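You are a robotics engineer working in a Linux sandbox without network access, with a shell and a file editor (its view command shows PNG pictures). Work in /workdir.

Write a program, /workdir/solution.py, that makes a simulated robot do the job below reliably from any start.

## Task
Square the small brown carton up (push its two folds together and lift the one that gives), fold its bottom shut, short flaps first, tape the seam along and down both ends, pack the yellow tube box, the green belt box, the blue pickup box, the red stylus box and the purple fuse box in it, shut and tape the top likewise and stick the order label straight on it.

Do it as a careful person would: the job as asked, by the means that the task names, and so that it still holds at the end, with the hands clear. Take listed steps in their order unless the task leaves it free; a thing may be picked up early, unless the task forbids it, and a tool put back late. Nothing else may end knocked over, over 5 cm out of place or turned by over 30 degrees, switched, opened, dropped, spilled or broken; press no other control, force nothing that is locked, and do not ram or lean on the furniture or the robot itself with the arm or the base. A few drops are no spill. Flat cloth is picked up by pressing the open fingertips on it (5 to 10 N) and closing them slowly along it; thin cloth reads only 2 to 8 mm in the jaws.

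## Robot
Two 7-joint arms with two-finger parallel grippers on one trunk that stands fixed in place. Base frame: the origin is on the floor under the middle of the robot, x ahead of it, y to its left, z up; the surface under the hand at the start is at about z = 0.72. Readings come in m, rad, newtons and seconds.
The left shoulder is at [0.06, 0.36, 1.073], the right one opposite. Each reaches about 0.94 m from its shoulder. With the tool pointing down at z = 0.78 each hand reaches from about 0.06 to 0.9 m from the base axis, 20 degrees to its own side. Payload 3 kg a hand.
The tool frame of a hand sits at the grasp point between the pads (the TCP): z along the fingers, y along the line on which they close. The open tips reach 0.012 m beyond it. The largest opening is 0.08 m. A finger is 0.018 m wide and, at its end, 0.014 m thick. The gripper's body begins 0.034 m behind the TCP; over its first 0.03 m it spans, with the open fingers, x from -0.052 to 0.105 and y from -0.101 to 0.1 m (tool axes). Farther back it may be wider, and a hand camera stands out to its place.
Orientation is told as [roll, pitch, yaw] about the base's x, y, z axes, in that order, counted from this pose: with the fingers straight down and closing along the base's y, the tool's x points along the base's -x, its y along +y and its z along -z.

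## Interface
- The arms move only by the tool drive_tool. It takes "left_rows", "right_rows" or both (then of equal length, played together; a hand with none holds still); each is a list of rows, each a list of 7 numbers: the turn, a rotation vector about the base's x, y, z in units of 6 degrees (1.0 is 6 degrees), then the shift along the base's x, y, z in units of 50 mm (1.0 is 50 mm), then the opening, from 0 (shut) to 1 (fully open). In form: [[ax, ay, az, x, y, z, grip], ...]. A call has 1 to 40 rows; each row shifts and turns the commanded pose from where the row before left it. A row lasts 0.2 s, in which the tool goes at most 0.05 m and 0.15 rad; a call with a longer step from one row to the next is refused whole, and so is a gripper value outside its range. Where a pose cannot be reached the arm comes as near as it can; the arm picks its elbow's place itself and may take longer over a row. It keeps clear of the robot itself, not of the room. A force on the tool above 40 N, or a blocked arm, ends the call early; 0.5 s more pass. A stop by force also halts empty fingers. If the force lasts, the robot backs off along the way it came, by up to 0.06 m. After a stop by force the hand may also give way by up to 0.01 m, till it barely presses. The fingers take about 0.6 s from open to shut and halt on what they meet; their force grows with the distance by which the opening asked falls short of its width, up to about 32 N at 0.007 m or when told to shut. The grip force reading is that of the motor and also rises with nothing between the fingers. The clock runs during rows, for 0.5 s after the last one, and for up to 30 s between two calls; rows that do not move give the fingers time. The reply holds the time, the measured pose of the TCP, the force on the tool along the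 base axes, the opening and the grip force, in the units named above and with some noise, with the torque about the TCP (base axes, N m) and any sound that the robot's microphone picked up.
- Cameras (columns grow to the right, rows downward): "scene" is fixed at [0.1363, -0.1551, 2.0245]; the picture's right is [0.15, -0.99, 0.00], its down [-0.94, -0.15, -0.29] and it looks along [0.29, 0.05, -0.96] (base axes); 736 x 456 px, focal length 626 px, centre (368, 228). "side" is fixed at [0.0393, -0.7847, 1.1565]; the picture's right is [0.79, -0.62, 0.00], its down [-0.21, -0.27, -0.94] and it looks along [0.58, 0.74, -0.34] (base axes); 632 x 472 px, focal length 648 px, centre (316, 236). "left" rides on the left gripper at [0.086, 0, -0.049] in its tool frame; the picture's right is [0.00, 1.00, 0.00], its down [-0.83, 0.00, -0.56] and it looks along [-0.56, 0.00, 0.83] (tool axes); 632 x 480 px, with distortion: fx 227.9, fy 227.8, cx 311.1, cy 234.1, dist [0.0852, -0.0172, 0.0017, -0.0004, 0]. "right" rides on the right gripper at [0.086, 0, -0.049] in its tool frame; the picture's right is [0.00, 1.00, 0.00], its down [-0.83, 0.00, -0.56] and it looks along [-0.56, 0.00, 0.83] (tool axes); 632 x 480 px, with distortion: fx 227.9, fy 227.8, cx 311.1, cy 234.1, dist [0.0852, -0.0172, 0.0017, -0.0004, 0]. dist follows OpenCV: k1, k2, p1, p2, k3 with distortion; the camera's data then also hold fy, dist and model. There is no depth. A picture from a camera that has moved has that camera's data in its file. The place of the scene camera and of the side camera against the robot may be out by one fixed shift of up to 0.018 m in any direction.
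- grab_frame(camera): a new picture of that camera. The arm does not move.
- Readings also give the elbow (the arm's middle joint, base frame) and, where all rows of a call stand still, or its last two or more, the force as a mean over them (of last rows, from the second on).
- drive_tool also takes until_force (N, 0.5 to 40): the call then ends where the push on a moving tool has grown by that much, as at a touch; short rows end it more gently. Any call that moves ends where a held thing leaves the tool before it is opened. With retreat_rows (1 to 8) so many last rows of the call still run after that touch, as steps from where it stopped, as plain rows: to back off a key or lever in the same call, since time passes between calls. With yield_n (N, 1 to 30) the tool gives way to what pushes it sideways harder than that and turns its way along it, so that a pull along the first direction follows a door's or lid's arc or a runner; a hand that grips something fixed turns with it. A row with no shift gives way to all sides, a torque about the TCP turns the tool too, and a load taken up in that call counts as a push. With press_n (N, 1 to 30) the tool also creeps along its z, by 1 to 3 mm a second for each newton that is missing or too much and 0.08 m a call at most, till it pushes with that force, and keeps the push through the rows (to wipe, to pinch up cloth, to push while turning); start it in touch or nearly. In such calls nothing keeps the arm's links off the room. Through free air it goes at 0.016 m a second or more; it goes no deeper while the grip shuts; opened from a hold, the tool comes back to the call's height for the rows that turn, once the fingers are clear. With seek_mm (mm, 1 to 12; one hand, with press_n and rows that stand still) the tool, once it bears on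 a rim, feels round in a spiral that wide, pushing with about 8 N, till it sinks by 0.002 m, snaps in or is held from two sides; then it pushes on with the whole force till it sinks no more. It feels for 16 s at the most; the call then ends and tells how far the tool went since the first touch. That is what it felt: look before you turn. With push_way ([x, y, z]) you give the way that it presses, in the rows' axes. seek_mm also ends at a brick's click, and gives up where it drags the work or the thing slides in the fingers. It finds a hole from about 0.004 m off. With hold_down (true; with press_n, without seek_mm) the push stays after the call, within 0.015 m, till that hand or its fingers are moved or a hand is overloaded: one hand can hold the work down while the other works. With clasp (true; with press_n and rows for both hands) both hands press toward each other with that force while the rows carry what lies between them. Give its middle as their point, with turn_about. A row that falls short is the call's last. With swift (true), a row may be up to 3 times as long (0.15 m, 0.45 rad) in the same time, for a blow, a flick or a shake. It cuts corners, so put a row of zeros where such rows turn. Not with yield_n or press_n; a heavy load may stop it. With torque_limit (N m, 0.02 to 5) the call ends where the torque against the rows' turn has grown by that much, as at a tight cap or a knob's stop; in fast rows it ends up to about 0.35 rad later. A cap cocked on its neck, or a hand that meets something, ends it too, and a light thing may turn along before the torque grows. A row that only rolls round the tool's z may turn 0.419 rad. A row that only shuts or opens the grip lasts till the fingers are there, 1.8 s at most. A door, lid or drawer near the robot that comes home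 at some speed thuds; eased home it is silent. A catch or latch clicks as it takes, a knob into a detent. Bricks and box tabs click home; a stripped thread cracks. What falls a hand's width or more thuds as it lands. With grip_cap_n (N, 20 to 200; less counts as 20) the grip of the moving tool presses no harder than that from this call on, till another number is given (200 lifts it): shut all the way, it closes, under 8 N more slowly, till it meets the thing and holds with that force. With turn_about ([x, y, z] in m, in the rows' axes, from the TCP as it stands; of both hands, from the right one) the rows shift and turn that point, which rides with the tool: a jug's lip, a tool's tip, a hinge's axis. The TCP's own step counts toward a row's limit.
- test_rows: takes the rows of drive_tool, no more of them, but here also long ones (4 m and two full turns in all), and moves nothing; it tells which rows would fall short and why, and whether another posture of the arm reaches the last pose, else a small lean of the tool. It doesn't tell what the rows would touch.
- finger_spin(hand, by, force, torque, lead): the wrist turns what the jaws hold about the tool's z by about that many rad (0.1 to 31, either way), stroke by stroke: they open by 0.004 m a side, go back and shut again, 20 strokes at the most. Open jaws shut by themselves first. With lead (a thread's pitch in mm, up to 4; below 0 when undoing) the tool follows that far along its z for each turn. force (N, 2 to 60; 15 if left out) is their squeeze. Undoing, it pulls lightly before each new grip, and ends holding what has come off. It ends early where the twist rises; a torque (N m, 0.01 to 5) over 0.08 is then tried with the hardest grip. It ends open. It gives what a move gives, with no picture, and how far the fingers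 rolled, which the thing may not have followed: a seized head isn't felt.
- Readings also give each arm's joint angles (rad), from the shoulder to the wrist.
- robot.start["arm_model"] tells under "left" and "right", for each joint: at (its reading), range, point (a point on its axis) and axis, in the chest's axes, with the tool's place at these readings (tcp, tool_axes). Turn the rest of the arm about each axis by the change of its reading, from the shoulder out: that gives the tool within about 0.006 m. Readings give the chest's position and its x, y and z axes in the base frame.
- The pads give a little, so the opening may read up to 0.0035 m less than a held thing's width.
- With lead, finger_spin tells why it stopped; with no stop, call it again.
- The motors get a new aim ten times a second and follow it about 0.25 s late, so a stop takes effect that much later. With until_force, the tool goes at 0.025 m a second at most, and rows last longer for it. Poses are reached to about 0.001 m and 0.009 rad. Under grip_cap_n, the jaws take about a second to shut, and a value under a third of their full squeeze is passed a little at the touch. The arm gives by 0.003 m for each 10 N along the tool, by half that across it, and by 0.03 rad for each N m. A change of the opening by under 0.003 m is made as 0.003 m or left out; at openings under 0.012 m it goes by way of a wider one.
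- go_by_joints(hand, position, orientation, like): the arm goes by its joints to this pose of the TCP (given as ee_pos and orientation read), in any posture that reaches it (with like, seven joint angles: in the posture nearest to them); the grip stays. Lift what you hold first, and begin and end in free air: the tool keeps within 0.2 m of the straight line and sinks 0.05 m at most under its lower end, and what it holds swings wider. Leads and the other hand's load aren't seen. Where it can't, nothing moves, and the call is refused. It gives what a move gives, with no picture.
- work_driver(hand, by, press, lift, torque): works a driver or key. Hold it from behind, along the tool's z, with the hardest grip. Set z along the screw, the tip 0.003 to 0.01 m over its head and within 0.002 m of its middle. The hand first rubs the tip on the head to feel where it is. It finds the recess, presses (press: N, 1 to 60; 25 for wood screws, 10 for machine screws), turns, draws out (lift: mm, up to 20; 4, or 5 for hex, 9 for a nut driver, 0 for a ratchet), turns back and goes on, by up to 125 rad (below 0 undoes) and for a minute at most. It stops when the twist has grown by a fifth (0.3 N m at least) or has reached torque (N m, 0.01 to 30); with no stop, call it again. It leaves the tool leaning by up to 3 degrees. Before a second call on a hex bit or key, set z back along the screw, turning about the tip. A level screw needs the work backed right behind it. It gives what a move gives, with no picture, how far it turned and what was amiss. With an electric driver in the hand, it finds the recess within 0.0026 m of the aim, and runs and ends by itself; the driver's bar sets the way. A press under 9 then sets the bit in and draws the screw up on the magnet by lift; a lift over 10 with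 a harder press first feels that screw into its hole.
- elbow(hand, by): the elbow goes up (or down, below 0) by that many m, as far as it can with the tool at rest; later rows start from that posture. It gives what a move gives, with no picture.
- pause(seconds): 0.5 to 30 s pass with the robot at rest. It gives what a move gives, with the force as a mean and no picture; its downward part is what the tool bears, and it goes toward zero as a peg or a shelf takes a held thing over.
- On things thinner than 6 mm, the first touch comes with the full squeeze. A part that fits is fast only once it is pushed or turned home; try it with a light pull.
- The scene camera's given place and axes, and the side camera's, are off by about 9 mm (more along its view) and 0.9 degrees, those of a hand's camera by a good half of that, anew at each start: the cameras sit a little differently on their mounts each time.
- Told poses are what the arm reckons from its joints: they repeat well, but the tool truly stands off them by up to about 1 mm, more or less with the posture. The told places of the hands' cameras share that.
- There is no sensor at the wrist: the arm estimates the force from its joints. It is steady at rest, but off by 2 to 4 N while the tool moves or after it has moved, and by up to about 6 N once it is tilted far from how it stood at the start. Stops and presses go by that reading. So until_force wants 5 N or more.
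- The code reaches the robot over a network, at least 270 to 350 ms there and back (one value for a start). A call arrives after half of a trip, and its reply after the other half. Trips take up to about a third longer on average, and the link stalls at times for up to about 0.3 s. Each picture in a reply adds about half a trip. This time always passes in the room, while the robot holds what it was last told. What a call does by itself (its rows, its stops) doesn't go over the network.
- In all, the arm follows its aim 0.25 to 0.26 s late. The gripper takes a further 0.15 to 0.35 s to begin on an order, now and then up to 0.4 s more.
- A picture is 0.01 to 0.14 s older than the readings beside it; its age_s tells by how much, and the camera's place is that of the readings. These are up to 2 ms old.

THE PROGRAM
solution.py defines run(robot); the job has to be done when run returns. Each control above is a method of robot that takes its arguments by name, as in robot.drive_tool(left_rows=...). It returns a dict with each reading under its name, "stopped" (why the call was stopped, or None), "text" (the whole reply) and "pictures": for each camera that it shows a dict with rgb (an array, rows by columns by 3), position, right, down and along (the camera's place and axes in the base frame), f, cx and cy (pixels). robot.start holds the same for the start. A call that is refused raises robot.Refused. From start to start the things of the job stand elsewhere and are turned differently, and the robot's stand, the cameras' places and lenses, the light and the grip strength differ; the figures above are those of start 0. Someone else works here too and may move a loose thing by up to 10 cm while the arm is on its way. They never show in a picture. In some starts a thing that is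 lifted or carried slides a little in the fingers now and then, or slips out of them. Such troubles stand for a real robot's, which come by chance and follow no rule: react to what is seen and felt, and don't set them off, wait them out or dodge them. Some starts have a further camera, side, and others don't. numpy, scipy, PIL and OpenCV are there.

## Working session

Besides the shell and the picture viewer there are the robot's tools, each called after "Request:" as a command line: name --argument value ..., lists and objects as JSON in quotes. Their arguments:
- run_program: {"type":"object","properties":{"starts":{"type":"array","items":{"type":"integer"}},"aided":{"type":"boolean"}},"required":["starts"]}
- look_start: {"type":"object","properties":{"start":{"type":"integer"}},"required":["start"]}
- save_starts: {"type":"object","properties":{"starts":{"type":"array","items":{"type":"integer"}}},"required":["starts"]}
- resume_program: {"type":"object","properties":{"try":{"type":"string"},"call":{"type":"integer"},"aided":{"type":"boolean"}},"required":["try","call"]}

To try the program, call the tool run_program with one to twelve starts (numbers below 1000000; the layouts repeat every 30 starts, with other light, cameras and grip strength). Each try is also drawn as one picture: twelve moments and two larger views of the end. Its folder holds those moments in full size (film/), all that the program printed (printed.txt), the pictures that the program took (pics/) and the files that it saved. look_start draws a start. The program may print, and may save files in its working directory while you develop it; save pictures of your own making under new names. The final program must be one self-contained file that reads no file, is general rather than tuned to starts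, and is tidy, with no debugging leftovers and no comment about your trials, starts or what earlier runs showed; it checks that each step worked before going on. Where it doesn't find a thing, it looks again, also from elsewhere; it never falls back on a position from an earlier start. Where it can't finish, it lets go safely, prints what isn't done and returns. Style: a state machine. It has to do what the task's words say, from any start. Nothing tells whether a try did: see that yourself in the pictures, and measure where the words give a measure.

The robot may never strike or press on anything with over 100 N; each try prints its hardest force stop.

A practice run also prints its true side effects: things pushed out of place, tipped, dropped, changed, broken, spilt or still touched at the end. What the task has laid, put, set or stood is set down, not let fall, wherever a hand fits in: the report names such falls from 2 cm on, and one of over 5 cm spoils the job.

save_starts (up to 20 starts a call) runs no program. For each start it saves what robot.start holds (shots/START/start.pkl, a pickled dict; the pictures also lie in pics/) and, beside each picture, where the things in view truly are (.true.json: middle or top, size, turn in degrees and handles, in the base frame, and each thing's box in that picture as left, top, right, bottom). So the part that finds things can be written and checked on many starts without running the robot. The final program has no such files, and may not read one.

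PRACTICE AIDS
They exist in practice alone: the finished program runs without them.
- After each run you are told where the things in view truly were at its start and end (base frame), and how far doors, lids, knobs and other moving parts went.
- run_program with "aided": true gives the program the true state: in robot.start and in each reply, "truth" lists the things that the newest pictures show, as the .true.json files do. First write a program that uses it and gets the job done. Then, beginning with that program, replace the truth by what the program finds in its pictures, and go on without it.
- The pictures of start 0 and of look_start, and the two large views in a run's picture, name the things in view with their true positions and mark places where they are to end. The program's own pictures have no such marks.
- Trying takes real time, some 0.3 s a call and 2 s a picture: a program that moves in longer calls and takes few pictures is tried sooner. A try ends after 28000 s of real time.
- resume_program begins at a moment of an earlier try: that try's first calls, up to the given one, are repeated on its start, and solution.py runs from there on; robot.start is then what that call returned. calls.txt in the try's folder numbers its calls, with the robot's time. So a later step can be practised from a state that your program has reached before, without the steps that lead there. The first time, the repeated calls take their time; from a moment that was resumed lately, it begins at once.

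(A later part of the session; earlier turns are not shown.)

```bash
cd /workdir; cat src/20_things.py src/50_paths.py
```

```text
# -------------------------------------------------------------------------------------- things

LENGTH, WIDTH, HEIGHT = 0.2, 0.135, 0.086   # of the carton, between its creases
CARD, FLAP = 0.0035, 0.068
LONG_HINGE, SHORT_HINGE = 0.069, 0.102      # the flaps' hinges, from the carton's middle
SHORT_DROP = 0.004                          # the short flaps hinge lower than the long ones
FOLDED = 70                                 # a flap that is seen beyond this angle is shut

# How the carton's own axes (across the seam, along it, toward the end in work) lie at yaw 0.
POSTURES = {"lying": rot(Y, -90), "inverted": np.eye(3), "on end": rot(X, -90),
            "upright": np.eye(3)}


@dataclass
class Carton:
    """The carton as last seen. Flat, it is a lying carton with a skew of nearly 90 degrees.

    The flaps are those of the end in work, in the order near, far, left, right: 0 is straight
    up, 90 shut and -90 spread outward.
    """
    posture: str
    x: float
    y: float
    yaw: float
    skew: float = 0.0
    flaps: tuple = (0.0, 0.0, 0.0, 0.0)

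    @property
    def R(self):
        return rot(Z, self.yaw) @ POSTURES[self.posture]

    @property
    def middle(self):
        above_board = {"lying": CARD + WIDTH / 2 * sincos(self.skew)[1],
                       "inverted": FLAP + HEIGHT / 2 + 0.0005,
                       "on end": LENGTH / 2 + CARD + 0.0005,
                       "upright": HEIGHT / 2 + 0.002}[self.posture]
        return vec(self.x, self.y, BOARD_TOP + above_board)

    @property
    def left(self):
        return azimuth(self.yaw + (90 if self.posture == "lying" else 0))

    @property
    def near(self):
        return np.cross(Z, self.left)

    @property
    def rim(self):
        """Height of the long flaps' hinges while the carton stands."""
        return self.middle[2] + HEIGHT / 2

    def point(self, left=0.0, near=0.0, up=0.0):
        """A point counted from the middle of the rim."""
        return vec(self.x, self.y, self.rim + up) + self.left * left + self.near * near

    def panels(self):
        """Walls and flaps, as blocks."""
        s, c = sincos(self.skew)
        slant, middle, R = vec(c, -s, 0), self.middle, self.R
        below = 0.0 if self.posture in ("lying", "inverted") else 90.0
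        blocks = []
        for k, angle in enumerate(self.flaps):
            side = 1 - 2 * (k % 2)
            if k < 2:
                crease, outward = Y * LENGTH / 2, np.cross(Z, slant)
                span, half_height = WIDTH, HEIGHT / 2 - SHORT_DROP
            else:
                crease, outward, span, half_height = slant * WIDTH / 2, X, LENGTH, HEIGHT / 2
            outward = outward * side
            wall, along = crease * side + outward * CARD / 2, np.cross(Z, outward)
            blocks.append(Block(middle + R @ wall, R @ frame(Z, along),
                                vec(span + CARD, CARD, 2 * half_height)))
            for end, bend in ((1, angle), (-1, below)):
                s, c = sincos(bend)
                way = Z * end * c - outward * s
                centre = wall + Z * end * half_height + way * FLAP / 2
                blocks.append(Block(middle + R @ centre, R @ frame(way, along),
                                    vec(span - CARD, CARD, FLAP)))
        return blocks


@dataclass
class Item:
    """A box to pack and its place in the carton."""
    colour: tuple       # its hue, how far off that may be, and the least saturation
    size: tuple         # along the seam, across it and upward when packed
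    near: float         # its middle, along the seam
    left: float         # and across it
    base: float = 0.0   # height of the box that it lies on

    def lies_flat(self, box):
        return abs(box.size[2] - self.size[2]) < 0.002


RED = (7, 16, 0.45)
ITEMS = {
    "yellow tube box": Item((83, 11, 0.6), (0.085, 0.034, 0.034), -0.050, 0.008),
    "green belt box": Item((141, 16, 0.44), (0.075, 0.045, 0.022), -0.050, 0.008, base=0.034),
    "blue pickup box": Item((232, 30, 0.22), (0.048, 0.048, 0.034), 0.057, 0.004),
    "red stylus box": Item(RED, (0.030, 0.036, 0.026), 0.012, -0.012),
    "purple fuse box": Item((302, 24, 0.22), (0.055, 0.030, 0.022), 0.057, 0.004, base=0.034),
}
GUN_HEIGHT = 0.044      # of the grasp point on the tape gun's handle, where the gun lies
HUB = vec(-0.065, -0.026, 0.01)             # in the gun's own axes, from the grasp point
ROLL_CORE = vec(0.0637, -0.027, -0.0095)    # in the tool's axes while the right hand holds the gun
ROLLER = vec(0.17, 0.0345, 0.015)           # the middle of its axle, likewise
LABEL_SIZE = vec(0.09, 0.06, 0.0004)
BOARD_SIZE = vec(0.33, 0.78, BOARD_TOP - TABLE_TOP)


def gun_parts(gun):
    """The red hub and handle of the tape gun, given its frame at the grasp point."""
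    return [Disc(gun.point(*HUB), gun.R, vec(0.0714, 0.0714, 0)),
            gun.part((0.063, 0.0005, -0.014), (0.122, 0.021, 0.024))]


def furniture(board):
    """The fixed things that a hand has to keep off, given the frame of the board's top."""
    return [Block(board.point(0, 0, -0.005), board.R, BOARD_SIZE),
            Block(board.point(0.2, 0, -0.03), board.R, vec(0.84, 1.3, 0.04)),            # table
            Block(board.point(0.101, -0.208, 0.0375), board.R, vec(0.118, 0.12, 0.075)),  # feeder
            Block(board.point(0.275, 0, 0.121), board.R @ rot(Y, 35), vec(0.012, 0.42, 0.32))]


# --------------------------------------------------------------------------------------- paths

def lookout(carton, side, distance=0.15):
    """The pose from which the hand on one side (1 left, -1 right) sees the whole carton."""
    point = carton.point(side * distance)
    point[2] = max(0.98, 2 * carton.middle[2] - BOARD_TOP + (0.135 if carton.posture == "inverted"
                                                             else 0.2))
    return Pose(point, downward(carton.left * side, 20 + (distance - 0.15) * 60), OPEN)


def carried(pose, start, end, R=np.eye(3), **how):
    """The pose of a hand that has taken a point of what it holds elsewhere and turned it by R."""
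    return Pose(end + R @ (pose.p - start), R @ pose.R, **how)


def squaring_paths(carton):
    """Both hands push the folds together, the right one lifts its fold and bends it past square.

    Card springs back, so the fold is held well beyond the square for a while.
    """
    Q, begin = rot(Z, carton.yaw), max(2.0, 90 - carton.skew)
    fold = vec(carton.x, carton.y, BOARD_TOP) - Q @ Y * (LENGTH + WIDTH * sincos(begin)[1]) / 2

    def squeeze(angle):
        return np.interp(angle, [5, 10, 20, 40, 70], [0.0105, 0.007, 0.004, 0.002, 0.001])

    def pusher(angle, push):
        lean, z = np.clip(angle - 16, 0, 42), np.interp(angle, [20, 50], [0.0025, 0.0035])
        s, c = sincos(lean)
        heel = min(2 * FINGER_EDGE, (0.0065 - z) / max(s, 1e-6)) * c
        y = LENGTH + WIDTH * sincos(angle)[1] + heel - push
        return tip(fold + Q @ vec(0, y, z), Q @ downward(-Y, -lean), SHUT, x=-FINGER_EDGE)

    def pad(y, z, roll):
        R = Q @ rot(X, roll) @ downward(-X)
        return tip(fold + Q @ vec(-0.015, y, CARD + z), R, OPEN, y=-OPEN / 2)

    def lifter(angle, push):
        y = push - np.interp(angle, [2, 70], [0, 0.002])
        return pad(y, WIDTH * sincos(angle)[0] - 0.0017, 12)

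    def bender(angle, up):
        s, c = sincos(angle)
        return pad(WIDTH * (sincos(max(71.5, begin + 3))[1] - c), WIDTH * s + up, 3)

    left, right = ([pose + Z * 0.1, pose + Z * 0.012, pose.but(speed=0.02)]
                   for pose in (pusher(begin, -0.005), lifter(begin, -0.005)))
    for angle in [begin] + [a for a in (5, 8, 12, 16, 20, 25, 30, 40, 50, 60, 68) if a > begin]:
        speed = GENTLE if angle == begin else 0.03
        left.append(pusher(angle, squeeze(angle)).but(speed=speed, wait=0.4 * (angle == begin)))
        right.append(lifter(angle, squeeze(angle)).but(speed=speed))
    last, first = left[-1].but(wait=0, speed=FAST), max(75, begin + 6)
    left += [last + Q @ vec(0, y, z) for y, z in ((0.011, 0), (0.02, 0.01), (0.035, 0.04),
                                                  (0.06, 0.09), (0.08, 0.16))]
    right += [bender(first, -0.005).but(speed=0.015, wait=0.4),
              bender(first + 4, -0.0055).but(speed=GENTLE), bender(92, -0.006).but(speed=0.06)]
    right += [bender(angle, up).but(speed=SLOW)
              for angle, up in ((102, -0.005), (112, -0.004), (124, -0.003))]
    right += [bender(133, -0.002).but(speed=GENTLE, wait=4.0)]
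    right += [bender(angle, up).but(speed=SLOW) for angle, up in (
        (125, 0.002), (110, 0.004), (100, 0.008), (90, 0.02), (85, 0.05))]
    return left, right


def short_flap_path(carton, side, end, peak, hold):
    """Fingertips drag a short flap (end 1 near, -1 far) inward by its edge and on past level."""
    along = azimuth(carton.yaw - carton.skew) * side
    inward = -end * side * np.cross(Z, along)
    hinge = carton.point(0, end * SHORT_HINGE, -SHORT_DROP) + along * 0.03
    begin = carton.flaps[(1 - end) // 2]

    def at(reach, up, **how):
        return tip(hinge + inward * reach + Z * up, downward(along, -12), SHUT, **how)

    def arc(angle, **how):
        s, c = sincos(angle)
        if angle > 90:
            return at(0.048 * s + 0.014, 0.048 * c + 0.002, **how)
        press = np.interp(angle, [40, 70], [0.003, 0])
        return at(FLAP * s - 0.006, FLAP * c + 0.002 - press, **how)

    path = [arc(begin) + Z * 0.04, arc(begin) + Z * 0.011, arc(begin, speed=GENTLE)]
    path += [arc(angle, speed=0.09) for angle in range(-15, 106, 15) if begin + 5 < angle < peak]
    return path + [arc(peak, speed=0.09, wait=hold), arc(100, speed=SLOW), arc(90, speed=SLOW),
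                   at(0.058, 0.03, speed=0.15), at(0.058, 0.105)]


def long_flap_push(carton, side, angle, near, radius=0.056, gap=0.0, speed=SLOW):
    """The pose in which a hand leans on the outside of a long flap that stands at this angle."""
    outward, (s, c) = carton.left * side, sincos(angle)
    lean = np.interp(angle, [0, 45], [35, 42])
    way, normal, R = Z * c - outward * s, outward * c + Z * s, downward(outward, lean)
    hinge = carton.point(side * LONG_HINGE, near)
    if angle < -lean:       # the flap's edge rests on the side of the fingers
        if side < 0:        # turned, so that the low camera keeps off the label feeder
            R = rot(Z, np.interp(angle, [-70, -36], [min(0, 82 - carton.yaw), 0])) @ R
        point = hinge + way * FLAP + normal * 0.002 + outward * gap + R[:, 2] * (FLAP - radius)
        leading = -0.014 * np.sign(round(R[:, 1] @ outward, 3))
        return tip(point, R, SHUT, x=-FINGER_EDGE, y=leading, speed=speed)
    edge = -FINGER_EDGE if angle < 90 - lean else FINGER_EDGE
    return tip(hinge + way * radius + normal * (0.002 + gap), R, 0.028, x=edge, speed=speed)


def sweeping_path(carton, side, end, near):
    """A hand comes in behind a long flap and sweeps it up to an angle; near(angle) tells where."""
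    begin = max(-100, carton.flaps[2 + (1 - side) // 2] - 22)
    start = long_flap_push(carton, side, begin, near(begin), gap=0.012 if begin < -50 else 0.004)
    angles = [a for a in (-100, -85, -70, -55, -36, -20, 0, 20, 40) if begin <= a < end] + [end]
    return ([(start + carton.left * side * 0.03 + Z * 0.1).but(speed=FAST),
             (start + carton.left * side * 0.015 + Z * 0.04).but(speed=0.15), start.but(speed=0.08)]
            + [long_flap_push(carton, side, angle, near(angle)) for angle in angles])


def long_flap_drag(carton, side, angle, down=0.0, speed=0.07):
    """Fingertips on the edge of a long flap: dragging it so does not topple an empty carton."""
    s, c = sincos(angle)
    inward = -carton.left * side
    down += np.interp(angle, [0, 20, 45, 70], [0.0055, 0.005, 0.003, 0])
    hinge = carton.point(side * LONG_HINGE, 0.075 if side > 0 else -0.045, -down)
    if side > 0:
        point = hinge + inward * 0.069 * s + Z * (0.069 * c + 0.002 * s)
        return tip(point, downward(carton.near, 10), SHUT, x=FINGER_EDGE, speed=speed)
    R = downward(-inward, np.interp(angle, [0, 45], [22, 42]))
    if angle < 48:
        return tip(hinge + 0.069 * (inward * s + Z * c), R, SHUT, x=-0.002, speed=speed)
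    point = hinge + 0.058 * (inward * s + Z * c) + 0.002 * (Z * s - inward * c)
    return tip(point, R, SHUT, x=FINGER_EDGE, speed=speed)


def dragging_path(carton, side, end):
    """A hand comes down on the edge of a long flap and drags it inward to an angle."""
    begin = min(45, carton.flaps[2 + (1 - side) // 2])
    start = long_flap_drag(carton, side, begin, speed=GENTLE)
    return ([(start + carton.left * side * 0.03 + Z * 0.06).but(speed=FAST),
             (start + Z * 0.03).but(speed=0.15), (start + Z * 0.014).but(speed=0.08),
             start.but(wait=0.2)]
            + [long_flap_drag(carton, side, angle) for angle in (8, 15, 30, 45, 60, 75, 90)
               if begin < angle <= end])


def seam_pin(carton, angle, up=0.0, **how):
    """The left hand with one finger on the left long flap; at 90 degrees it pins both flaps."""
    s, c = sincos(angle)
    opening = np.interp(angle, [0, 60], [OPEN, 0.048])
    point = carton.point(LONG_HINGE - 0.045 * s + 0.002 * c - opening / 2, 0.078,
                         0.045 * c + 0.002 * s + up)
    return tip(point, downward(carton.near, 10), opening, x=FINGER_EDGE, **how)


def side_pin(carton, up, **how):
    """The left hand on the shut carton, clear of the gun's way and of the robot's trunk."""
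    R = downward(carton.left, np.interp(carton.x, [0.42, 0.45], [36, 45]))
    return tip(carton.point(0.052, 0, 0.002 + up), R, OPEN, x=FINGER_EDGE, **how)


def spreading_path(carton, side):
    """A hand reaches into the carton and bends a long flap far outward, so that it stays level."""
    outward = carton.left * side

    def at(angle, gap=0.0, up=0.0, **how):
        s, c = sincos(angle)
        lean = np.interp(angle, [10, 70], [25, 10])
        radius = np.interp(angle, [0, 45], [0.053, 0.045])
        point = (carton.point(side * LONG_HINGE, 0.02, up) + radius * (outward * s + Z * c)
                 + (0.002 + gap) * (Z * s - outward * c))
        edge = FINGER_EDGE if angle < 90 + lean else -FINGER_EDGE
        return tip(point, downward(outward, lean), SHUT, x=edge, **how)

    begin = min(0, -carton.flaps[2 + (1 - side) // 2])
    return ([at(0, -0.06, 0.1), at(begin, 0.016, 0.05), at(begin, 0.016, speed=SLOW)]
            + [at(angle, speed=0.09) for angle in (begin, 15, 30, 45, 60, 80, 99, 101, 120, 135)]
            + [at(147, speed=0.09, wait=4.0), at(120, speed=0.15), at(101, speed=0.15),
               at(99, 0.01, speed=0.15), at(99, 0.04, speed=0.15), at(99, 0.04, 0.1)])


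END_WALL = LENGTH / 2 + CARD + 0.012    # where the roller's axle is when it touches an end


def gun_lifting(grasp):
    """The hand raises the gun's handle while the board bears its head, till it hangs steeply.

    Lifted level, the gun would swivel between the pads.
    """
    path = []
    for angle in (4, 10, 18, 27, 35):
        s, c = sincos(angle)
        path.append(Pose(grasp.p + Z * (0.178 * s + 0.044 * (c - 1)), grasp.R @ rot(Y, -angle),
                         speed=SLOW))
    return path


def gun_pose(carton, slide, near, up, slope, speed=0.05, wait=0.0):
    """The right hand with the gun's roller at a place over the seam and its handle at a slope."""
    s, c = sincos(slope)
    R = frame(carton.left, -(carton.near * c + Z * s))
    R = rot(Z, -carton.skew * np.interp(up, [-0.01, 0.005], [1, 0])) @ R   # flat on the end walls
    return Pose(carton.point(0, near, up + 0.002) - R @ (ROLLER + slide), R, None, speed, wait)
```

```bash
cd /workdir; cat src/30_eyes.py
```

```text
# ---------------------------------------------------------------------------------------- eyes

MOUNT_SPREAD = [0.004, 0.004, 0.008, 0.007, 0.007, 0.007]


def hand_blocks(pose, opening):
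    """The parts of a hand, a little too large."""
    hand = Block(pose.p, pose.R)
    return ([hand.part((0, side * (opening / 2 + 0.015), -0.011), (0.022, 0.034, 0.05))
             for side in (1, -1)]
            + [hand.part((0, 0, -0.085), (0.056, 0.21, 0.104)),
               hand.part((0.093, 0, -0.06), (0.04, 0.04, 0.04)),
               hand.part((0, 0, -0.2), (0.1, 0.1, 0.14))])


def card_mask(view):
    return np.minimum(ramp(view.warm, 0.03, 0.21), ramp(view.yellow, 0.07, 0.3))


def table_mask(view):
    return ramp(view.yellow - view.warm, 0.12, 0.32) * (view.warm < 0)


def colour_mask(view, colour):
    hue, tolerance, least = colour
    off = np.abs(wrap(np.degrees(np.arctan2(view.yellow, view.warm)) - hue))
    mask = (ramp(np.hypot(view.warm, view.yellow), 0.72 * least, 1.28 * least)
            * ramp(off, tolerance + 4, tolerance - 4))
    chroma = np.ptp(np.exp([view.light + view.warm, view.light, view.light - view.yellow]), axis=0)
    peak = cv2.dilate(chroma * mask, np.ones((5, 5)))
    return mask * ramp(chroma / (peak + 1), 0.4, 0.6)       # without the blur round bright patches


def level_frame(x, y, yaw, z=BOARD_TOP):
    return Block(vec(x, y, z), rot(Z, yaw))


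def plan(views, masks, middle, half, z, pitch):
    """A map of masks on a level plane, rows along x: their sum and how many views show each cell."""
    xs, ys = (np.arange(-h, h + pitch / 2, pitch) for h in half)
    points = np.stack(np.broadcast_arrays(middle[0] + xs[:, None], middle[1] + ys, z), -1)
    shown = [view.shows(points) for view in views]
    total = sum(sample(mask, view.project(points)) * seen
                for view, mask, seen in zip(views, masks, shown))
    return points, total, sum(shown)


def dense_places(views, masks, middle, half, z, window, least):
    """The places on a level plane around which the masks are strong, the strongest first."""
    points, total, count = plan(views, masks, middle, half, z, 0.004)
    density = cv2.blur((total / np.maximum(count, 1)).astype(np.float32),
                       tuple(round(side / 0.004) for side in window[::-1]))
    places = []
    while density.max() > least and len(places) < 4:
        places.append(points.reshape(-1, 3)[density.argmax()])
        density[np.linalg.norm(points - places[-1], axis=-1) < 0.08] = 0
    return places


def colour_cast(views, board):
    """The tint that the grey board has in one camera's views."""
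    spots = np.array([board.point(x, y, 0) for x in np.linspace(-0.15, 0.15, 30)
                      for y in np.linspace(-0.37, 0.37, 70)])
    tints = np.hstack([[sample(channel, view.project(spots[view.shows(spots)]))
                        for channel in (view.warm, view.yellow)] for view in views]).T
    cast = np.zeros(2)
    for limit in (0.22, 0.12, 0.08):
        grey = np.linalg.norm(tints - cast, axis=1) < limit
        cast = np.median(tints[grey], axis=0) if grey.any() else cast
    return cast


def region(view, block):
    """A mask of the part of a picture that a block would fill."""
    outline = cv2.convexHull(np.clip(view.project(block.corners()), -999, 9999).astype(np.int32))
    return cv2.fillConvexPoly(np.zeros(view.light.shape, np.uint8), outline, 1)


def hull_of(mask, more=0.0):
    """The filled hull of a mask's larger patches and of what adjoins them in another, or None."""
    count, patches = cv2.connectedComponents((np.maximum(mask, more) > 0.4).astype(np.uint8))
    weights = np.bincount(patches.ravel(), (mask > 0.8).ravel(), count)
    if weights.max() < 15:
        return None
    pixels = cv2.findNonZero((weights > 0.03 * weights.max())[patches].astype(np.uint8))
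    hull = cv2.fillConvexPoly(np.zeros(mask.shape, np.uint8), cv2.convexHull(pixels), 1)
    return cv2.GaussianBlur(hull.astype(np.float32), (0, 0), 0.6)


def box_hulls(views, masks, space, glare):
    """The views that show a box within a space, each with its hull; glare counts if asked for."""
    hulls = []
    for view, mask in zip(views, masks):
        if view.shows(space.p[None])[0]:
            inside = region(view, space)
            bright = view.light > np.median(view.light[inside > 0]) + 0.3
            hull = hull_of(mask * inside, glare * inside * bright * (1 - card_mask(view)))
            if hull is not None:
                hulls.append((view, hull))
    return hulls


def coverage(view, mask, points):
    """How much more of a mask than of its background lies within the hull of some points."""
    hull = cv2.convexHull(np.clip(view.project(points), -999, 9999).astype(np.float32) / 4)
    small = mask[::4, ::4]
    inside = cv2.fillConvexPoly(np.zeros(small.shape, np.uint8), hull.round().astype(np.int32), 1)
    return (small[inside > 0] - 0.5).sum()


def flap_evidence(views, masks, carton):
    """How well the pictures show the edges of the flaps in work, and card between those edges."""
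    panels = carton.panels()
    flaps, walls = panels[1::3], panels[::3]
    grid = np.array(list(itertools.product(np.linspace(-0.42, 0.42, 10), [0], (-0.1, 0.15, 0.4))))
    faces = np.vstack([flap.p + (grid * flap.size) @ flap.R.T for flap in flaps])
    level = np.repeat(np.abs(carton.flaps) > FOLDED, len(grid))
    evidence = 0.0
    for view, mask in zip(views, masks):
        _, pixels, normals = contours(view, flaps, walls, free=False)
        spots = pixels[:, None] + normals[:, None] * np.arange(-3, 4)[:, None]
        profiles = np.array([sample(c, spots) for c in (view.light, view.warm, view.yellow)])
        jumps = np.abs(profiles[..., 2:] - profiles[..., :-2]).sum(axis=0).max(axis=-1)
        evidence += (ramp(jumps, 0.06, 0.25) * sample(mask, spots[:, 0]) - 0.6).sum()
        shown = view.shows(faces + unit(view.p - carton.middle) * 0.008, flaps + walls)
        pixels = view.project(faces[shown])
        light = sample(view.light, pixels)
        dark = level[shown] * ramp(light.max(initial=0) - light, 0.9, 1.4)
        evidence += (sample(mask, pixels) - 1 - dark).sum()
    return evidence


def fit_carton(views, masks, guess, reaches):
    """The support for the carton that fits best near a guess, and that carton."""
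    def carton(n):
        return Carton(guess.posture, *n[:4], tuple(n[4:]))

    def scene(n):
        panels = carton(n).panels()
        return [(view, mask, panels) for view, mask in zip(views, masks)]

    spread = [10] + [0.1] * 4 if guess.posture == "lying" else [1.5] + [4] * 4
    numbers, support = fit(scene, [guess.x, guess.y, guess.yaw, guess.skew, *guess.flaps],
                           [0.02, 0.02, 8] + spread, reaches)
    return support, carton(numbers)


def with_flaps_seen(views, masks, carton):
    """The carton with each flap at the angle that the pictures bear out best."""
    flaps = list(carton.flaps)
    for k in (2, 3, 0, 1):
        if k < 2 and min(flaps[2:]) > FOLDED:       # hidden under the long flaps
            flaps[k] = 90
            continue

        def evidence(angle):
            turned = replace(carton, flaps=(*flaps[:k], angle, *flaps[k + 1:]))
            return flap_evidence(views, masks, turned) - min(10, abs(angle - flaps[k]) / 3)

        flaps[k] = max(range(-102 if k >= 2 else -30, 91, 4), key=evidence)
    return replace(carton, flaps=tuple(flaps))


def measure_carton(views, masks, guess, flaps_known=False):
    _, carton = fit_carton(views, masks, guess, (30, 20, 12, 8, 5, 3))
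    if carton.posture in ("inverted", "upright") and not flaps_known:
        carton = with_flaps_seen(views, masks, carton)
    return fit_carton(views, masks, carton, (6, 4, 3, 2))


def carton_guesses(views, masks, expected, board):
    """For each way that the carton may lie, the place on the board where it covers most card."""
    kinds = [Carton("lying", 0, 0, 0, skew) for skew in (88, 60, 30, 0)]
    kinds += [expected if posture == expected.posture else Carton(posture, 0, 0, 100)
              for posture in ("inverted", "on end", "upright")]
    places = [board.point(x, y, 0) * vec(1, 1, 0)
              for x in np.arange(-0.15, 0.16, 0.03) for y in np.arange(-0.24, 0.31, 0.03)]
    for kind in kinds:
        guesses = []
        for yaw in kind.yaw + np.arange(-90, 90, 15):
            shape = replace(kind, x=0, y=0, yaw=yaw)
            points = np.vstack([panel.corners() for panel in shape.panels()])
            guesses += [(sum(coverage(view, mask, points + place) for view, mask in zip(views, masks)),
                         replace(shape, x=place[0], y=place[1])) for place in places]
        yield max(guesses, key=FIRST)[1]


def fit_box(hulls, guess, floor, tilt):
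    """The support for the best box near a guess with its lowest corner on a floor, and that box."""
    def box(n):
        R = turn(n[2:]) @ guess.R
        height = (np.hypot(R[2], 0.02) - 0.02 * (1 - R[2] ** 2)) @ guess.size / 2
        return Block(vec(n[0], n[1], floor + height), R, guess.size)

    numbers, support = fit(lambda n: [(view, hull, [box(n)]) for view, hull in hulls],
                           [*guess.p[:2], 0, 0, 0], [0.02, 0.02, tilt, tilt, 0.6],
                           (16, 12, 8, 6, 4, 3, 2, 2))
    return support, box(numbers)


def measure_box(hulls, size, board):
    """The support for the box that fills some hulls, level or tilted, and that box."""
    view, hull = max(hulls, key=lambda pair: pair[1].sum())
    place = view.ground(np.argwhere(hull > 0.5).mean(axis=0)[::-1], BOARD_TOP + size[2] / 2)
    off_board = replace(furniture(board)[0], size=BOARD_SIZE + Z).distance(place)
    floors = [BOARD_TOP] * int(off_board < 0.015) + [TABLE_TOP] * int(off_board > -0.015)
    support, level = max((fit_box(hulls, Block(place, rot(Z, yaw), size), floor, 1e-4)
                          for yaw in range(0, 180, 30) for floor in floors), key=FIRST)
    tilted_support, tilted = max(
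        (fit_box(hulls, replace(level, R=rot(azimuth(angle), 16) @ level.R), floors[-1], 0.25)
         for angle in range(0, 360, 90)), key=FIRST)
    likely = -0.015 < off_board < 0.06 and tilted.R[2, 2] > 0.93    # a little, over the board's edge
    return max((support, level), (tilted_support - (0.03 if likely else 0.25), tilted), key=FIRST)


def fit_gun(views, guess, spread, reaches):
    """The support for the best gun near a guess, and that gun; the spread is in its own axes."""
    def gun(n):
        return Block(guess.point(*n[:3]), guess.R @ turn(n[3:]))

    masks = [colour_mask(view, RED) for view in views]
    numbers, support = fit(lambda n: [(view, mask, gun_parts(gun(n)))
                                      for view, mask in zip(views, masks)],
                           np.zeros(6), spread, reaches)
    return support, gun(numbers)


def fit_label(views, guess):
    """The white label that lies near a guess, or None."""
    hulls = []
    for view in views:
        inside = region(view, guess.part((0, 0, 0), (0.13, 0.1, 0.01))) > 0
        if inside.any():
            white = (ramp(view.light - np.percentile(view.light[inside], 90), -0.32, -0.12)
                     * ramp(np.hypot(view.warm, view.yellow), 0.3, 0.2))
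            hulls += [(view, hull) for hull in [hull_of(white * inside)] if hull is not None]

    def label(n):
        return replace(guess, p=guess.p + vec(*n[:2], 0), R=rot(Z, n[2]) @ guess.R)

    if not hulls:
        return None
    numbers, support = fit(lambda n: [(view, hull, [label(n)]) for view, hull in hulls],
                           np.zeros(3), [0.02, 0.02, 15])
    return label(numbers) if support > 0.6 else None


def tape_contrast(view, carton, near, up):
    """How much the middle of the carton differs from both its sides at a place along the seam."""
    across = azimuth(carton.yaw - carton.skew)
    way = Z if up < 0 else carton.near
    points = np.array([[carton.point(0, near, up) + across * (left + side) + way * ahead
                        for side in np.linspace(-0.008, 0.008, 5)
                        for ahead in np.linspace(-0.006, 0.006, 5)] for left in (-0.043, 0, 0.043)])
    if not view.shows(points + unit(view.p - points[1, 12]) * 0.01, carton.panels()).all():
        return 0.0
    shades = np.array([np.median(sample(channel, view.project(points)), axis=1)
                       for channel in (view.warm, view.yellow / 2, view.light / 4)])
    return np.linalg.norm(shades @ vec(-0.5, 1, -0.5))


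class Eyes:
    """Finds things with the two hand cameras."""

    def __init__(self, arms):
        self.arms = arms
        self.mounts = {hand: np.zeros(6) for hand in HANDS}
        self.casts = {hand: np.zeros(2) for hand in HANDS}

    def look(self, *hands):
        screens = [block for hand in HANDS
                   for block in hand_blocks(self.arms.pose(hand), self.arms.width(hand))]
        views = []
        for hand in hands:
            picture = self.arms.robot.grab_frame(camera=hand)["pictures"][hand]
            smooth = cv2.GaussianBlur(np.asarray(picture["rgb"], np.float32), (0, 0), 0.7)
            red, green, blue = cv2.split(np.log(smooth + 4))
            lens = np.array([[picture["f"], 0, picture["cx"]],
                             [0, picture.get("fy", picture["f"]), picture["cy"]], [0, 0, 1]])
            axes = frame(vec(*picture["along"]), vec(*picture["right"]))
            view = View(hand, vec(*picture["position"]), axes, lens,
                        vec(*picture.get("dist", [0] * 5)), green, red - green, green - blue, screens)
            views.append(view.corrected(self.mounts[hand], self.casts[hand]))
        return views

    def find_board(self, views):
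        """Roughly: the board is a patch that is not green, with green table all round it."""
        masks = [table_mask(view) for view in views]
        points, total, count = plan(views, masks, (0.55, -0.1), (0.5, 0.8), BOARD_TOP, 0.005)
        green = np.where(count > 0, total / np.maximum(count, 1) - 0.5, 0).astype(np.float32)
        cells = np.stack(np.meshgrid(np.arange(-60, 61), np.arange(-95, 96), [0], indexing="ij"), -1)
        best, board = 0.25, None
        for yaw in range(-24, 25, 2):
            gap = Block(np.zeros(3), rot(Z, yaw), BOARD_SIZE + Z).distance(cells[:, :, 0] * 0.005)
            kernel = (np.sign(gap) * (np.abs(gap) < 0.02)).astype(np.float32)
            match = cv2.filter2D(green, -1, 2 * kernel / np.abs(kernel).sum(),
                                 borderType=cv2.BORDER_CONSTANT)
            if match.max() > best:
                best = match.max()
                board = level_frame(*points.reshape(-1, 3)[match.argmax(), :2], yaw)
        return board

    def calibrate(self, views, board):
        """Find the cameras' errors, the board and the flat carton, so that all views agree.

        Returns the corrected views, the board and the carton.
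        """
        casts = {hand: colour_cast([view for view in views if view.hand == hand], board)
                 for hand in HANDS}
        views = [view.corrected(cast=casts[view.hand]) for view in views]
        boards, cards = [1 - table_mask(view) for view in views], [card_mask(view) for view in views]
        places = dense_places(views, cards, board.p, (0.3, 0.4), BOARD_TOP + 0.007, (0.22, 0.335), 0.5)
        if not places:
            raise Trouble("the carton is not in sight")

        def remounted(n):
            return [view.corrected(n[:6] if view.hand == "left" else n[6:12]) for view in views]

        def scene(n):
            slab, panels = furniture(level_frame(*n[12:15]))[:1], Carton("lying", *n[15:], 88).panels()
            return ([(view, mask, slab) for view, mask in zip(remounted(n), boards)]
                    + [(view, mask, panels) for view, mask in zip(remounted(n), cards)])

        yaw = bearing(board.R[:, 0])
        n, support = fit(scene, [0] * 12 + [*board.p[:2], yaw, *places[0][:2], yaw],
                         MOUNT_SPREAD * 2 + [0.02, 0.02, 3] * 2, (14, 10, 6, 4, 3, 2, 2))
        if support < 0.5:
            raise Trouble("the views do not agree on the board and the carton")
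        for hand, mount in zip(HANDS, (n[:6], n[6:12])):
            self.mounts[hand] += mount
            self.casts[hand] += casts[hand]
        return remounted(n), level_frame(*n[12:15]), Carton("lying", *n[15:], 88)

    def find_carton(self, views, expected, board, flaps_known=False):
        masks = [card_mask(view) for view in views]
        fits = [measure_carton(views, masks, expected, flaps_known)]
        if fits[0][0] < 0.5:
            for guess in carton_guesses(views, masks, expected, board):
                support, carton = measure_carton(views, masks, guess)
                fits.append((support - 0.1 * (carton.posture != expected.posture), carton))
        support, carton = max(fits, key=FIRST)
        return carton if support > 0.4 else None

    def find_box(self, views, name, board, expected=None):
        """A box, with its z axis upward and its other axes as near as can be to the expected."""
        item = ITEMS[name]
        masks = [colour_mask(view, item.colour) for view in views]
        places = dense_places(views, masks, board.point(0.03, 0.19, 0), (0.27, 0.4),
                              BOARD_TOP + 0.015, (0.044, 0.044), 0.04)
        side = 1.6 * max(item.size) + 0.03
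        best, box = 0.35, None
        for place, face, glare in itertools.product(places, range(3), (False, True)):
            doubt = 0.12 * (face > 0) + 0.05 * glare        # boxes mostly lie on their usual face
            hulls = best + doubt < 0.92 and box_hulls(
                views, masks, Block(place, np.eye(3), vec(side, side, 0.05)), glare)
            if hulls:
                support, found = measure_box(hulls, np.roll(item.size, face), board)
                if support - doubt > best:
                    best, box = support - doubt, found
        if box is None or expected is None:
            return box
        turns = [Block(box.p, box.R @ rot(Z, 90 * k), box.size[[k % 2, 1 - k % 2, 2]]) for k in range(4)]
        return min(turns, key=lambda other: np.abs(other.corners() - expected.corners()).sum())

    def find_gun(self, views, board):
        """The frame of the tape gun, if it lies with its hub upward."""
        masks = [colour_mask(view, RED) for view in views]
        top = BOARD_TOP + GUN_HEIGHT + HUB[2]
        fits = []
        for hub in dense_places(views, masks, board.point(0, -0.2, 0), (0.25, 0.4), top,
                                (0.052, 0.052), 0.6):
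            def redness(gun):
                points = np.array([gun.point(x, 0, -0.005) for x in np.linspace(0, 0.12, 12)])
                return sum(sample(mask, view.project(points)).sum() for view, mask in zip(views, masks))

            guess = max((Block(hub - rot(Z, yaw) @ HUB, rot(Z, yaw)) for yaw in range(0, 360, 3)),
                        key=redness)
            reaches = (16, 10, 6, 4, 3, 2, 2)
            fits.append(fit_gun(views, guess, [0.01, 0.01, 1e-4, 1e-4, 1e-4, 0.1], reaches))
            support, gun = fit_gun(views, guess, [0.01, 0.01, 0.01, 0.15, 0.15, 0.1], reaches)
            fits.append((support - 0.15, gun))
        support, gun = max(fits, key=FIRST, default=(0, None))
        return gun if support > 0.65 else None

    def find_gun_slide(self):
        """How far the gun has slid in the right hand, told by the inner edge of its roll."""
        hand = self.arms.pose("right")
        view = replace(self.look("right")[0], screens=[])

        def scene(slide):
            core = Disc(hand.p + hand.R @ (ROLL_CORE + slide), hand.R, vec(0.0762, 0.0762, 0))
            return [(view, -view.light, [core])]

        slide, support = fit(scene, np.zeros(3), [0.01, 0.002, 0.004], (60, 40, 24, 16, 10, 6, 4, 3))
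        return slide * vec(1, 0, 1) if support > 0.5 else None

    def find_label(self, views, board):
        return fit_label(views, board.part((0.063, -0.208, 0.075), LABEL_SIZE))

    def shows_inside(self, views, carton, name):
        """Whether a box's colour shows within the carton."""
        bottom = Block(carton.point(0, 0, -0.05), rot(Z, carton.yaw), vec(0.11, 0.19, 0.05))
        return any(cv2.erode(colour_mask(view, ITEMS[name].colour) * region(view, bottom),
                             np.ones((3, 3))).sum() > 10 for view in views)

    def taped(self, views, carton):
        """Whether tape shows all along the seam and down both ends."""
        wall = LENGTH / 2 + CARD
        places = [(near, 0.002) for near in (-0.075, -0.025, 0.025, 0.075)]
        places += itertools.product((-wall, wall), (-0.012, -0.031))
        return all(max(tape_contrast(view, carton, *place) for view in views) > 0.045
                   for place in places)

    def labelled(self, views, carton):
        """Whether the label lies on the carton's top, in line with its edges."""
        R = rot(Z, carton.yaw - 90)
        label = fit_label(views, Block(carton.point(0.036, 0, 0.003), R, LABEL_SIZE))
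        return label is not None and abs(wrap(bearing(label.R[:, 0]) - carton.yaw, 90)) < 8
```

```bash
cd /workdir; cat dev/h_log.py dev/h_cmp.py dev/h_opt.py; cat dev/h_t2.py; cat dev/resume.py; cat tools/tt.py
```

```text
# ---- dev: logging, state saving, resuming
import pickle as _pk, base64 as _b64, time as _time
_LOG=open('log.txt','w'); _JOINTS=open('joints.txt','w'); _SAVED=[]; _GRABS=[]; _TRUTH={}
def log(*a): print(*a,file=_LOG,flush=True)
def _flat(o):
    if isinstance(o,(Block,Carton,Pose)): return (type(o).__name__,{k:_flat(v) for k,v in vars(o).items()})
    if isinstance(o,dict): return {k:_flat(v) for k,v in o.items()}
    return o
def _unflat(o):
    if isinstance(o,tuple) and len(o)==2 and o[0] in ('Block','Carton','Pose'): return globals()[o[0]](**{k:_unflat(v) for k,v in o[1].items()})
    if isinstance(o,dict): return {k:_unflat(v) for k,v in o.items()}
    return o
def _angles(T):
    o=[]
    for t in T:
        n=t['name']
        if n=='small brown carton': o.insert(0,f"C{t['centre']}y{t['yaw']:.0f}t{t['tilt']}")
        elif 'now' in t and 'carton' in n: o.append(''.join(w[0] for w in n.split()[3:])+f"{t['now']:.0f}")
    return ' '.join(sorted(o)).replace(', ',',')
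class Spy:
    def __init__(s,robot): s._r=robot; s.start=robot.start; s.Refused=robot.Refused; s.t=robot.start.get('t',0); s.n=0; s.job=None; s.state=''; s.grip=0; s.see(robot.start)
    def see(s,r):
        for t in r.get('truth',[]): _TRUTH[t['name']]=dict(t,seen=s.n)
    def __getattr__(s,name):
        f=getattr(s._r,name)
        def call(**k):
            s.n+=1
            try: r=f(**k)
            except s.Refused as e: log('  #%d'%s.n,name,'REFUSED',e); raise
            s.t=r.get('t',s.t); s.see(r); s.grip=max(s.grip,r.get('right_grasp_force',0))
            if name=='grab_frame':
                j=s.job; _GRABS.append(dict(n=s.n,cam=k['camera'],state=s.state,t=s.t,truth=dict(_TRUTH),carton=_flat(j.carton),aim=_flat(j.arms.aim),packed=list(j.packed),done=set(j.done)))
                _pk.dump(_GRABS,open('grabs.pkl','wb'))
            elif name=='test_rows':
                if 'fall short' in r['text']: log('  #%d'%s.n,'test:',r['text'][:150].replace('\n',' '))
            else:
                extra=[l[:170] for l in r['text'].split('\n') if l.startswith('heard') or 'reach' in l]
                _JOINTS.write('%d %s %s %s %s %s\n'%(s.n,s.state,*[np.round(r[h+k],2).tolist() for k in ('_joint angles','_elbow') for h in HANDS])); _JOINTS.flush()
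                hs=[h for h in HANDS if h+'_rows' in k or k.get('hand')==h]
                log('  #%d t%.0f'%(s.n,s.t),name[:5],*[f"{h[0]}{r[h+'_ee_pos']}F{np.round(r[h+'_wrist_force']).astype(int).tolist()}w{r[h+'_gripper_width']}".replace(', ',',') for h in hs],r['stopped'] or '',*extra,_angles(r.get('truth',[])))
            return r
        return call
_KEEP=('board','carton','boxes','packed','done','gun_home','gun_slide','strips','inspected')
def _traced(name):
    f=getattr(Job,name)
    def g(self):
        spy=self.arms.robot; spy.state=name
        _SAVED.append(dict(n=spy.n,t=spy.t,state=name,aim=_flat(self.arms.aim),eyes=_flat({k:v for k,v in vars(self.eyes).items() if k in('mounts','casts')}),truth=dict(_TRUTH),**{k:_pk.loads(_pk.dumps(_flat(getattr(self,k)))) for k in _KEEP}))
        _pk.dump(_SAVED,open('states.pkl','wb'))
        c=self.carton
        log('[%d] %s t=%.0f'%(len(_SAVED)-1,name,spy.t),c and '%s %.3f %.3f y%.1f s%.0f %s'%(c.posture,c.x,c.y,c.yaw,c.skew,np.round(c.flaps).astype(int)))
        if name==STOP_AT[0] and (STOP_AT[1] is None or c.posture==STOP_AT[1]): raise SystemExit
        try: return f(self)
        except Trouble as e:
            log('  TROUBLE',e); _TROUBLES.append(e)
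            if len(_TROUBLES)>MAX_TROUBLES:
                for cam in ('scene','left','right'): spy.grab_frame(camera=cam)
                print('stop at',name,e); raise SystemExit
            raise
    setattr(Job,name,g)
for _n in 'survey assess clear square stand fold_short fold_long tape inspect_tape tip_over set_upright spread pack label inspect_label shift stow_gun'.split():
    if hasattr(Job,_n): _traced(_n)
_move0=Arms.move
def _move(self,left=None,right=None,**o):
    r=_move0(self,left,right,**o); j=self.robot.job; out=[]
    for h,p in zip(HANDS,(left,right)):
        if p:
            m,a=self.pose(h),self.aim[h]; out.append(h[0]+'e'+str(np.round((m.p-a.p)*1000,1).tolist())+str(np.round(np.degrees(rotvec(m.R@a.R.T)),1).tolist()))
    if j.gun_slide is not None and right:
        m=self.pose('right'); c=j.carton; d=m.p+m.R@(ROLLER+j.gun_slide)-c.point(); g=_TRUTH.get('red tape gun')
        out.append('roller l%.1f n%.1f u%.1f'%(d@c.left*1000,d@c.near*1000,d[2]*1000))
        F=vec(*self.reading['right_wrist_force']); out.append('Fn%.1f Fz%.1f Tz%.2f'%(F@c.near,F[2],vec(*self.reading['right_ft_torque'])@m.R[:,2]))
        if g and g['seen']==self.robot.n: out.append('gun'+str(np.round((vec(*g['centre'])-m.p)@m.R*1000).astype(int).tolist()))
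    log('  #%d ~'%self.robot.n,' '.join(out).replace(', ',','))
    return r
def _stepwise(self,left=None,right=None,**o):
    if self.robot.state not in STEPWISE or o: return _move(self,left,right,**o)
    for a,b in itertools.zip_longest(left or [],right or []):
        if a or b: _move(self,a and [a],b and [b])
Arms.move=_stepwise; STEPWISE=()
STOP_AT=(None,None); MAX_TROUBLES=0; _TROUBLES=[]; RESUME=None
def run(robot):
    spy=Spy(robot); j=spy.job=Job(spy); first='survey'
    if RESUME:
        S=_pk.loads(_b64.b64decode(RESUME)); first=S['state']; spy.n=S['n']; j.arms.aim=_unflat(S['aim']); vars(j.eyes).update(_unflat(S['eyes']))
        for k,v in S['truth'].items(): _TRUTH.setdefault(k,v)
        for k in _KEEP: setattr(j,k,_unflat(S[k]))
    try: j.run(first)
    except SystemExit: pass
    log('END t=%.0f grip %s'%(spy.t,spy.grip))


# ---- dev: compare the eyes with the truth
def true_carton(T,e):
    C=T['small brown carton']; f=vec(*C['centre']); W=[t for n,t in T.items() if n.endswith(' wall')]; w=max(W,key=lambda t:t['seen'])
    th=180-w['now'] if w['name'].endswith('back wall') else w['now']
    posture='lying' if f[2]<0.745 else 'upright' if f[2]<0.79 else 'inverted' if abs(f[2]-0.8415)<0.004 else 'on end'
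    if posture=='lying':
        yaw=wrap(C['yaw']+90,180); m=f-azimuth(yaw+90)*0.0675*sincos(th)[1]
        return Carton(posture,m[0],m[1],yaw,90-th)
    y0=e.yaw if e and e.posture!='lying' else 100; yaw=y0+wrap(C['yaw']+90-y0,180); sk=(90-th)*(1 if posture=='inverted' else -1); L=azimuth(yaw); N=np.cross(Z,L)
    c=f+0.069*L-N*0.069*math.tan(math.radians(sk)); fl=list(e.flaps if e else (0,0,0,0)); end='top' if posture=='upright' else 'bottom'
    for n,t in T.items():
        if n.endswith(end+' flap') and t['seen']>=C['seen']-2:
            d=vec(*t['pivot'])-c; a,b=d@N,d@L; fl[(0 if a>0 else 1) if abs(a)>abs(b) else (2 if b>0 else 3)]=t['now']
    if min(fl[2:])>75: fl[:2]=90,90
    return Carton(posture,c[0],c[1],yaw,sk,tuple(fl))
def true_board(T):
    if 'packing job board' in T: t=T['packing job board']; return Block(vec(*t['centre'][:2],0.73),rot(Z,t['yaw']+90))
    return Block(vec(*T['label feeder']['centre'][:2],0.73)-[0.101,-0.208,0],np.eye(3))
def true_box(T,name,board):
    t=T[name]; R=rot(Z,t['yaw']); p=vec(*t['centre'])
    if 3<t['tilt']<60:
        d=p-board.p; out=X*np.sign(d[0]) if abs(d[0])-0.165>abs(d[1])-0.39 else Y*np.sign(d[1]); R=rot(np.cross(Z,out),t['tilt'])@R
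    return Block(p,R,vec(*t['size']))
_SUP=[]
def _rec(name,pick):
    f=globals()[name]
    def g(*a,**k):
        r=f(*a,**k); _SUP.append((name,round(float(pick(r)),2))); return r
    globals()[name]=g
_rec('fit',lambda r:r[1]); _rec('measure_box',lambda r:r[0]); _rec('measure_carton',lambda r:r[0]); _rec('tape_contrast',lambda r:r)
def _sups(name):
    k={'find_box':'measure_box','find_carton':'measure_carton','taped':'tape_contrast'}.get(name,'fit'); v=[s for n,s in _SUP if n==k]
    return [max(v[i:i+2]) for i in range(0,len(v),2)] if name=='taped' else v[:8]
def _watch(name,tell):
    f=getattr(Eyes,name)
    def g(self,*a,**k):
        _SUP.clear(); t0=_time.process_time(); r=f(self,*a,**k)
        try: more=tell(self,r,*a)
        except Exception as e: more=repr(e)
        log('  see',name[:12],_sups(name),'%.0fs'%(_time.process_time()-t0),str(more).replace('np.float64','').replace('array',''))
        return r
    setattr(Eyes,name,g)
def _r(v,k=1): return np.round(np.array(v,float)*k,1).tolist()
def _tc(s,c,v,e,*a):
    if c is None or not _TRUTH: return c
    t=true_carton(_TRUTH,e); return c.posture,t.posture,_r([c.x-t.x,c.y-t.y],1000),_r([c.yaw-t.yaw,c.skew-t.skew]),np.round(c.flaps).astype(int).tolist(),np.round(t.flaps).astype(int).tolist()
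def _tb(s,b,v,n,*a):
    if b is None: return n,None,_TRUTH.get(n,{}).get('centre')
    o=(n[:6],_r(b.p,100),'yaw%.0f'%bearing(b.R[:,0]),'tilt%.0f'%math.degrees(math.acos(min(1,b.R[2,2]))),'h%.3f'%b.size[2])
    t=_TRUTH.get(n); return o+((_r(b.p-t['centre'],1000),t['yaw'],t['tilt']) if t else ())
_watch('find_carton',_tc); _watch('find_box',_tb)
_watch('find_gun',lambda s,g,*a:g and (_r(g.p,1000),_r(np.degrees(rotvec(g.R)))))
_watch('find_gun_slide',lambda s,g:None if g is None else _r(g,1000))
_watch('find_label',lambda s,l,*a:l and _r(l.p,1000))
_watch('shows_inside',lambda s,r,*a:r)
_watch('taped',lambda s,r,*a:r)
_watch('labelled',lambda s,r,v,c:r)

STOP_AT=(None,None); MAX_TROUBLES=8


def _tape(self):
    arms, carton = self.arms, self.carton
    def at(*place, side=0.0, **how): return gun_pose(carton, vec(0,0,0), *place, **how)+carton.left*side
    def go(*p): arms.move(right=list(p))
    self.take_gun(self.search_gun())
    go(at(-0.135, 0.04, 97, speed=FAST, wait=0.2)); self.eyes.find_gun_in_hand()
    log('EXP far wall')
    go(at(-0.127, -0.03, 97, speed=0.12), at(-0.122, -0.064, 97, speed=SLOW,wait=0.4))
    for k,p in enumerate(np.arange(0,0.0141,0.002)): go(at(p-END_WALL,-0.064+0.006*k,97,speed=GENTLE,wait=0.2))
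    wall=0.014-END_WALL
    go(at(wall, -0.008, 97), at(-0.105, 0.016, 97), at(-0.088, 0.016, 88),at(-0.085, 0.009, 87, speed=GENTLE), at(-0.05, 0.009, 86))
    pin = arms.aim["left"].but(opening=OPEN)
    arms.move([pin + Z * 0.05, pin + Z * 0.07 + carton.left * 0.14, side_pin(carton, 0.05) + carton.left * 0.04, None, side_pin(carton, 0.01, speed=SLOW), side_pin(carton, -0.006, speed=GENTLE)],[None, None, None, at(0.04, 0.0085, 85, speed=SLOW)])
    def near_wall(slope,u0,press):
        log('EXP near wall',slope,u0,press)
        go(at(0.097, 0.008, 82), at(0.112, 0.009, 72), at(0.125, 0.002, 52, speed=SLOW), at(0.123, -0.012, slope, speed=SLOW, wait=0.4))
        go(at(END_WALL-press,u0,slope,speed=GENTLE,wait=0.2))
        for u in (-0.028,-0.038,-0.048,-0.057): go(at(END_WALL-press,u,slope,speed=0.03,wait=0.2))
        go(at(0.114, -0.061, 44), at(0.118, -0.064, 53, wait=0.4))
        go(at(0.16, -0.045, 55, speed=0.15), at(0.16, 0.1, 80, speed=0.15))
    def restart(n=0.04):
        go(at(n,0.04,85,speed=FAST),at(n,0.016,85,wait=0.2)); go(at(n,0.0085,85,speed=GENTLE,wait=0.2))
    near_wall(30,-0.02,0.009)
    restart(); near_wall(30,-0.012,0.009)
    restart(); near_wall(20,-0.02,0.009)
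    restart(); near_wall(30,-0.02,0.015)
    log('EXP force')
    go(at(-0.085,0.04,85,speed=FAST),at(-0.085,0.016,85,wait=0.4))
    for k in range(11): go(at(-0.085+0.015*k,0.014-0.0006*k,85,speed=0.05,wait=0.2))
    for k in range(2): go(at(0.08+0.01*k,0.009,85,speed=0.05,wait=0.2))
    go(at(0.09,0.1,85,speed=0.15))
    log('EXP side')
    go(at(-0.085,0.04,85,side=-0.024,speed=FAST),at(-0.085,0.016,85,side=-0.024,wait=0.4))
    for k in range(11): go(at(-0.085+0.015*k,0.0085,85,side=-0.024+0.002*k,speed=0.05,wait=0.2))
    go(at(0.09,0.1,85,speed=0.15))
    raise SystemExit
Job.tape=_tape; _traced('tape')
"""resume.py RUNDIR INDEX [state] -> dev/h_resume.py and the call number"""
import sys,pickle,base64,glob,re
d=glob.glob('/workdir/runs/'+sys.argv[1]+'*')[0]; S=pickle.load(open(d+'/states.pkl','rb'))[int(sys.argv[2])]
if len(sys.argv)>3: S['state']=sys.argv[3]
open('/workdir/dev/h_resume.py','w').write("\nRESUME=%r\n"%base64.b64encode(pickle.dumps(S)))
L=open(d+'/calls.txt').read().strip().split('\n')
last=int(re.findall(r'\d+',L[-1])[0]); total=max(int(x) for x in re.findall(r'#(\d+)',open(d+'/log.txt').read()))
print(d,S['state'],'n',S['n'],'t',S['t']); print(*[l[:100] for l in L if re.search(r'\b%s'%re.escape('%.1f'%S['t'])[:-1],l)],sep='\n')
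"""tt.py RUN...: one block per tape attempt"""
import sys,glob,re
for pat in sys.argv[1:]:
  for d in sorted(glob.glob('/workdir/runs/'+pat)):
    L=re.sub(r'\n  #\d+ ~',' |',open(d+'/log.txt').read()).split('\n[')
    for i,s in enumerate(L):
        if not re.match(r'\[?\d+\] tape ',s): continue
        print(d.split('/')[-1],s.split('\n')[0][:60])
        out=[]
        for l in s.split('\n')[1:]:
            if 'find_gun_sli' in l: out.append('see'+re.findall(r'\[[^]]*\]',l)[-1].replace(' ',''))
            elif 'TROUBLE' in l: out.append(l.strip()[:60])
            m=re.search(r'roller l(\S+) n(\S+) u(\S+) Fn(\S+) Fz(\S+) Tz(\S+)(?: gun(\S+))?',l)
            if m and abs(float(m[1]))<50 and float(m[3])<60:
                c=re.search(r'C\[(\S+?),(\S+?),(\S+?)\]',l)
                out.append('\n    n%.0f u%.0f Fz%.0f T%s %s %s C%s %s'%(float(m[2]),float(m[3]),float(m[5]),m[6],m[7],re.search(r' r\[[^]]*\]F\[[^]]*\]w0.0(\d+)',l)[1],c and ','.join(x[2:] for x in c.groups()),' '.join(re.findall(r'heard: ([a-z, ]*)',l))))
        t=re.search(r'see taped.*?(\[[\d., ]+\])\)',L[i+1]) if i+1<len(L) else None
        print('  ',' '.join(out),'=>',t and t[1])
```

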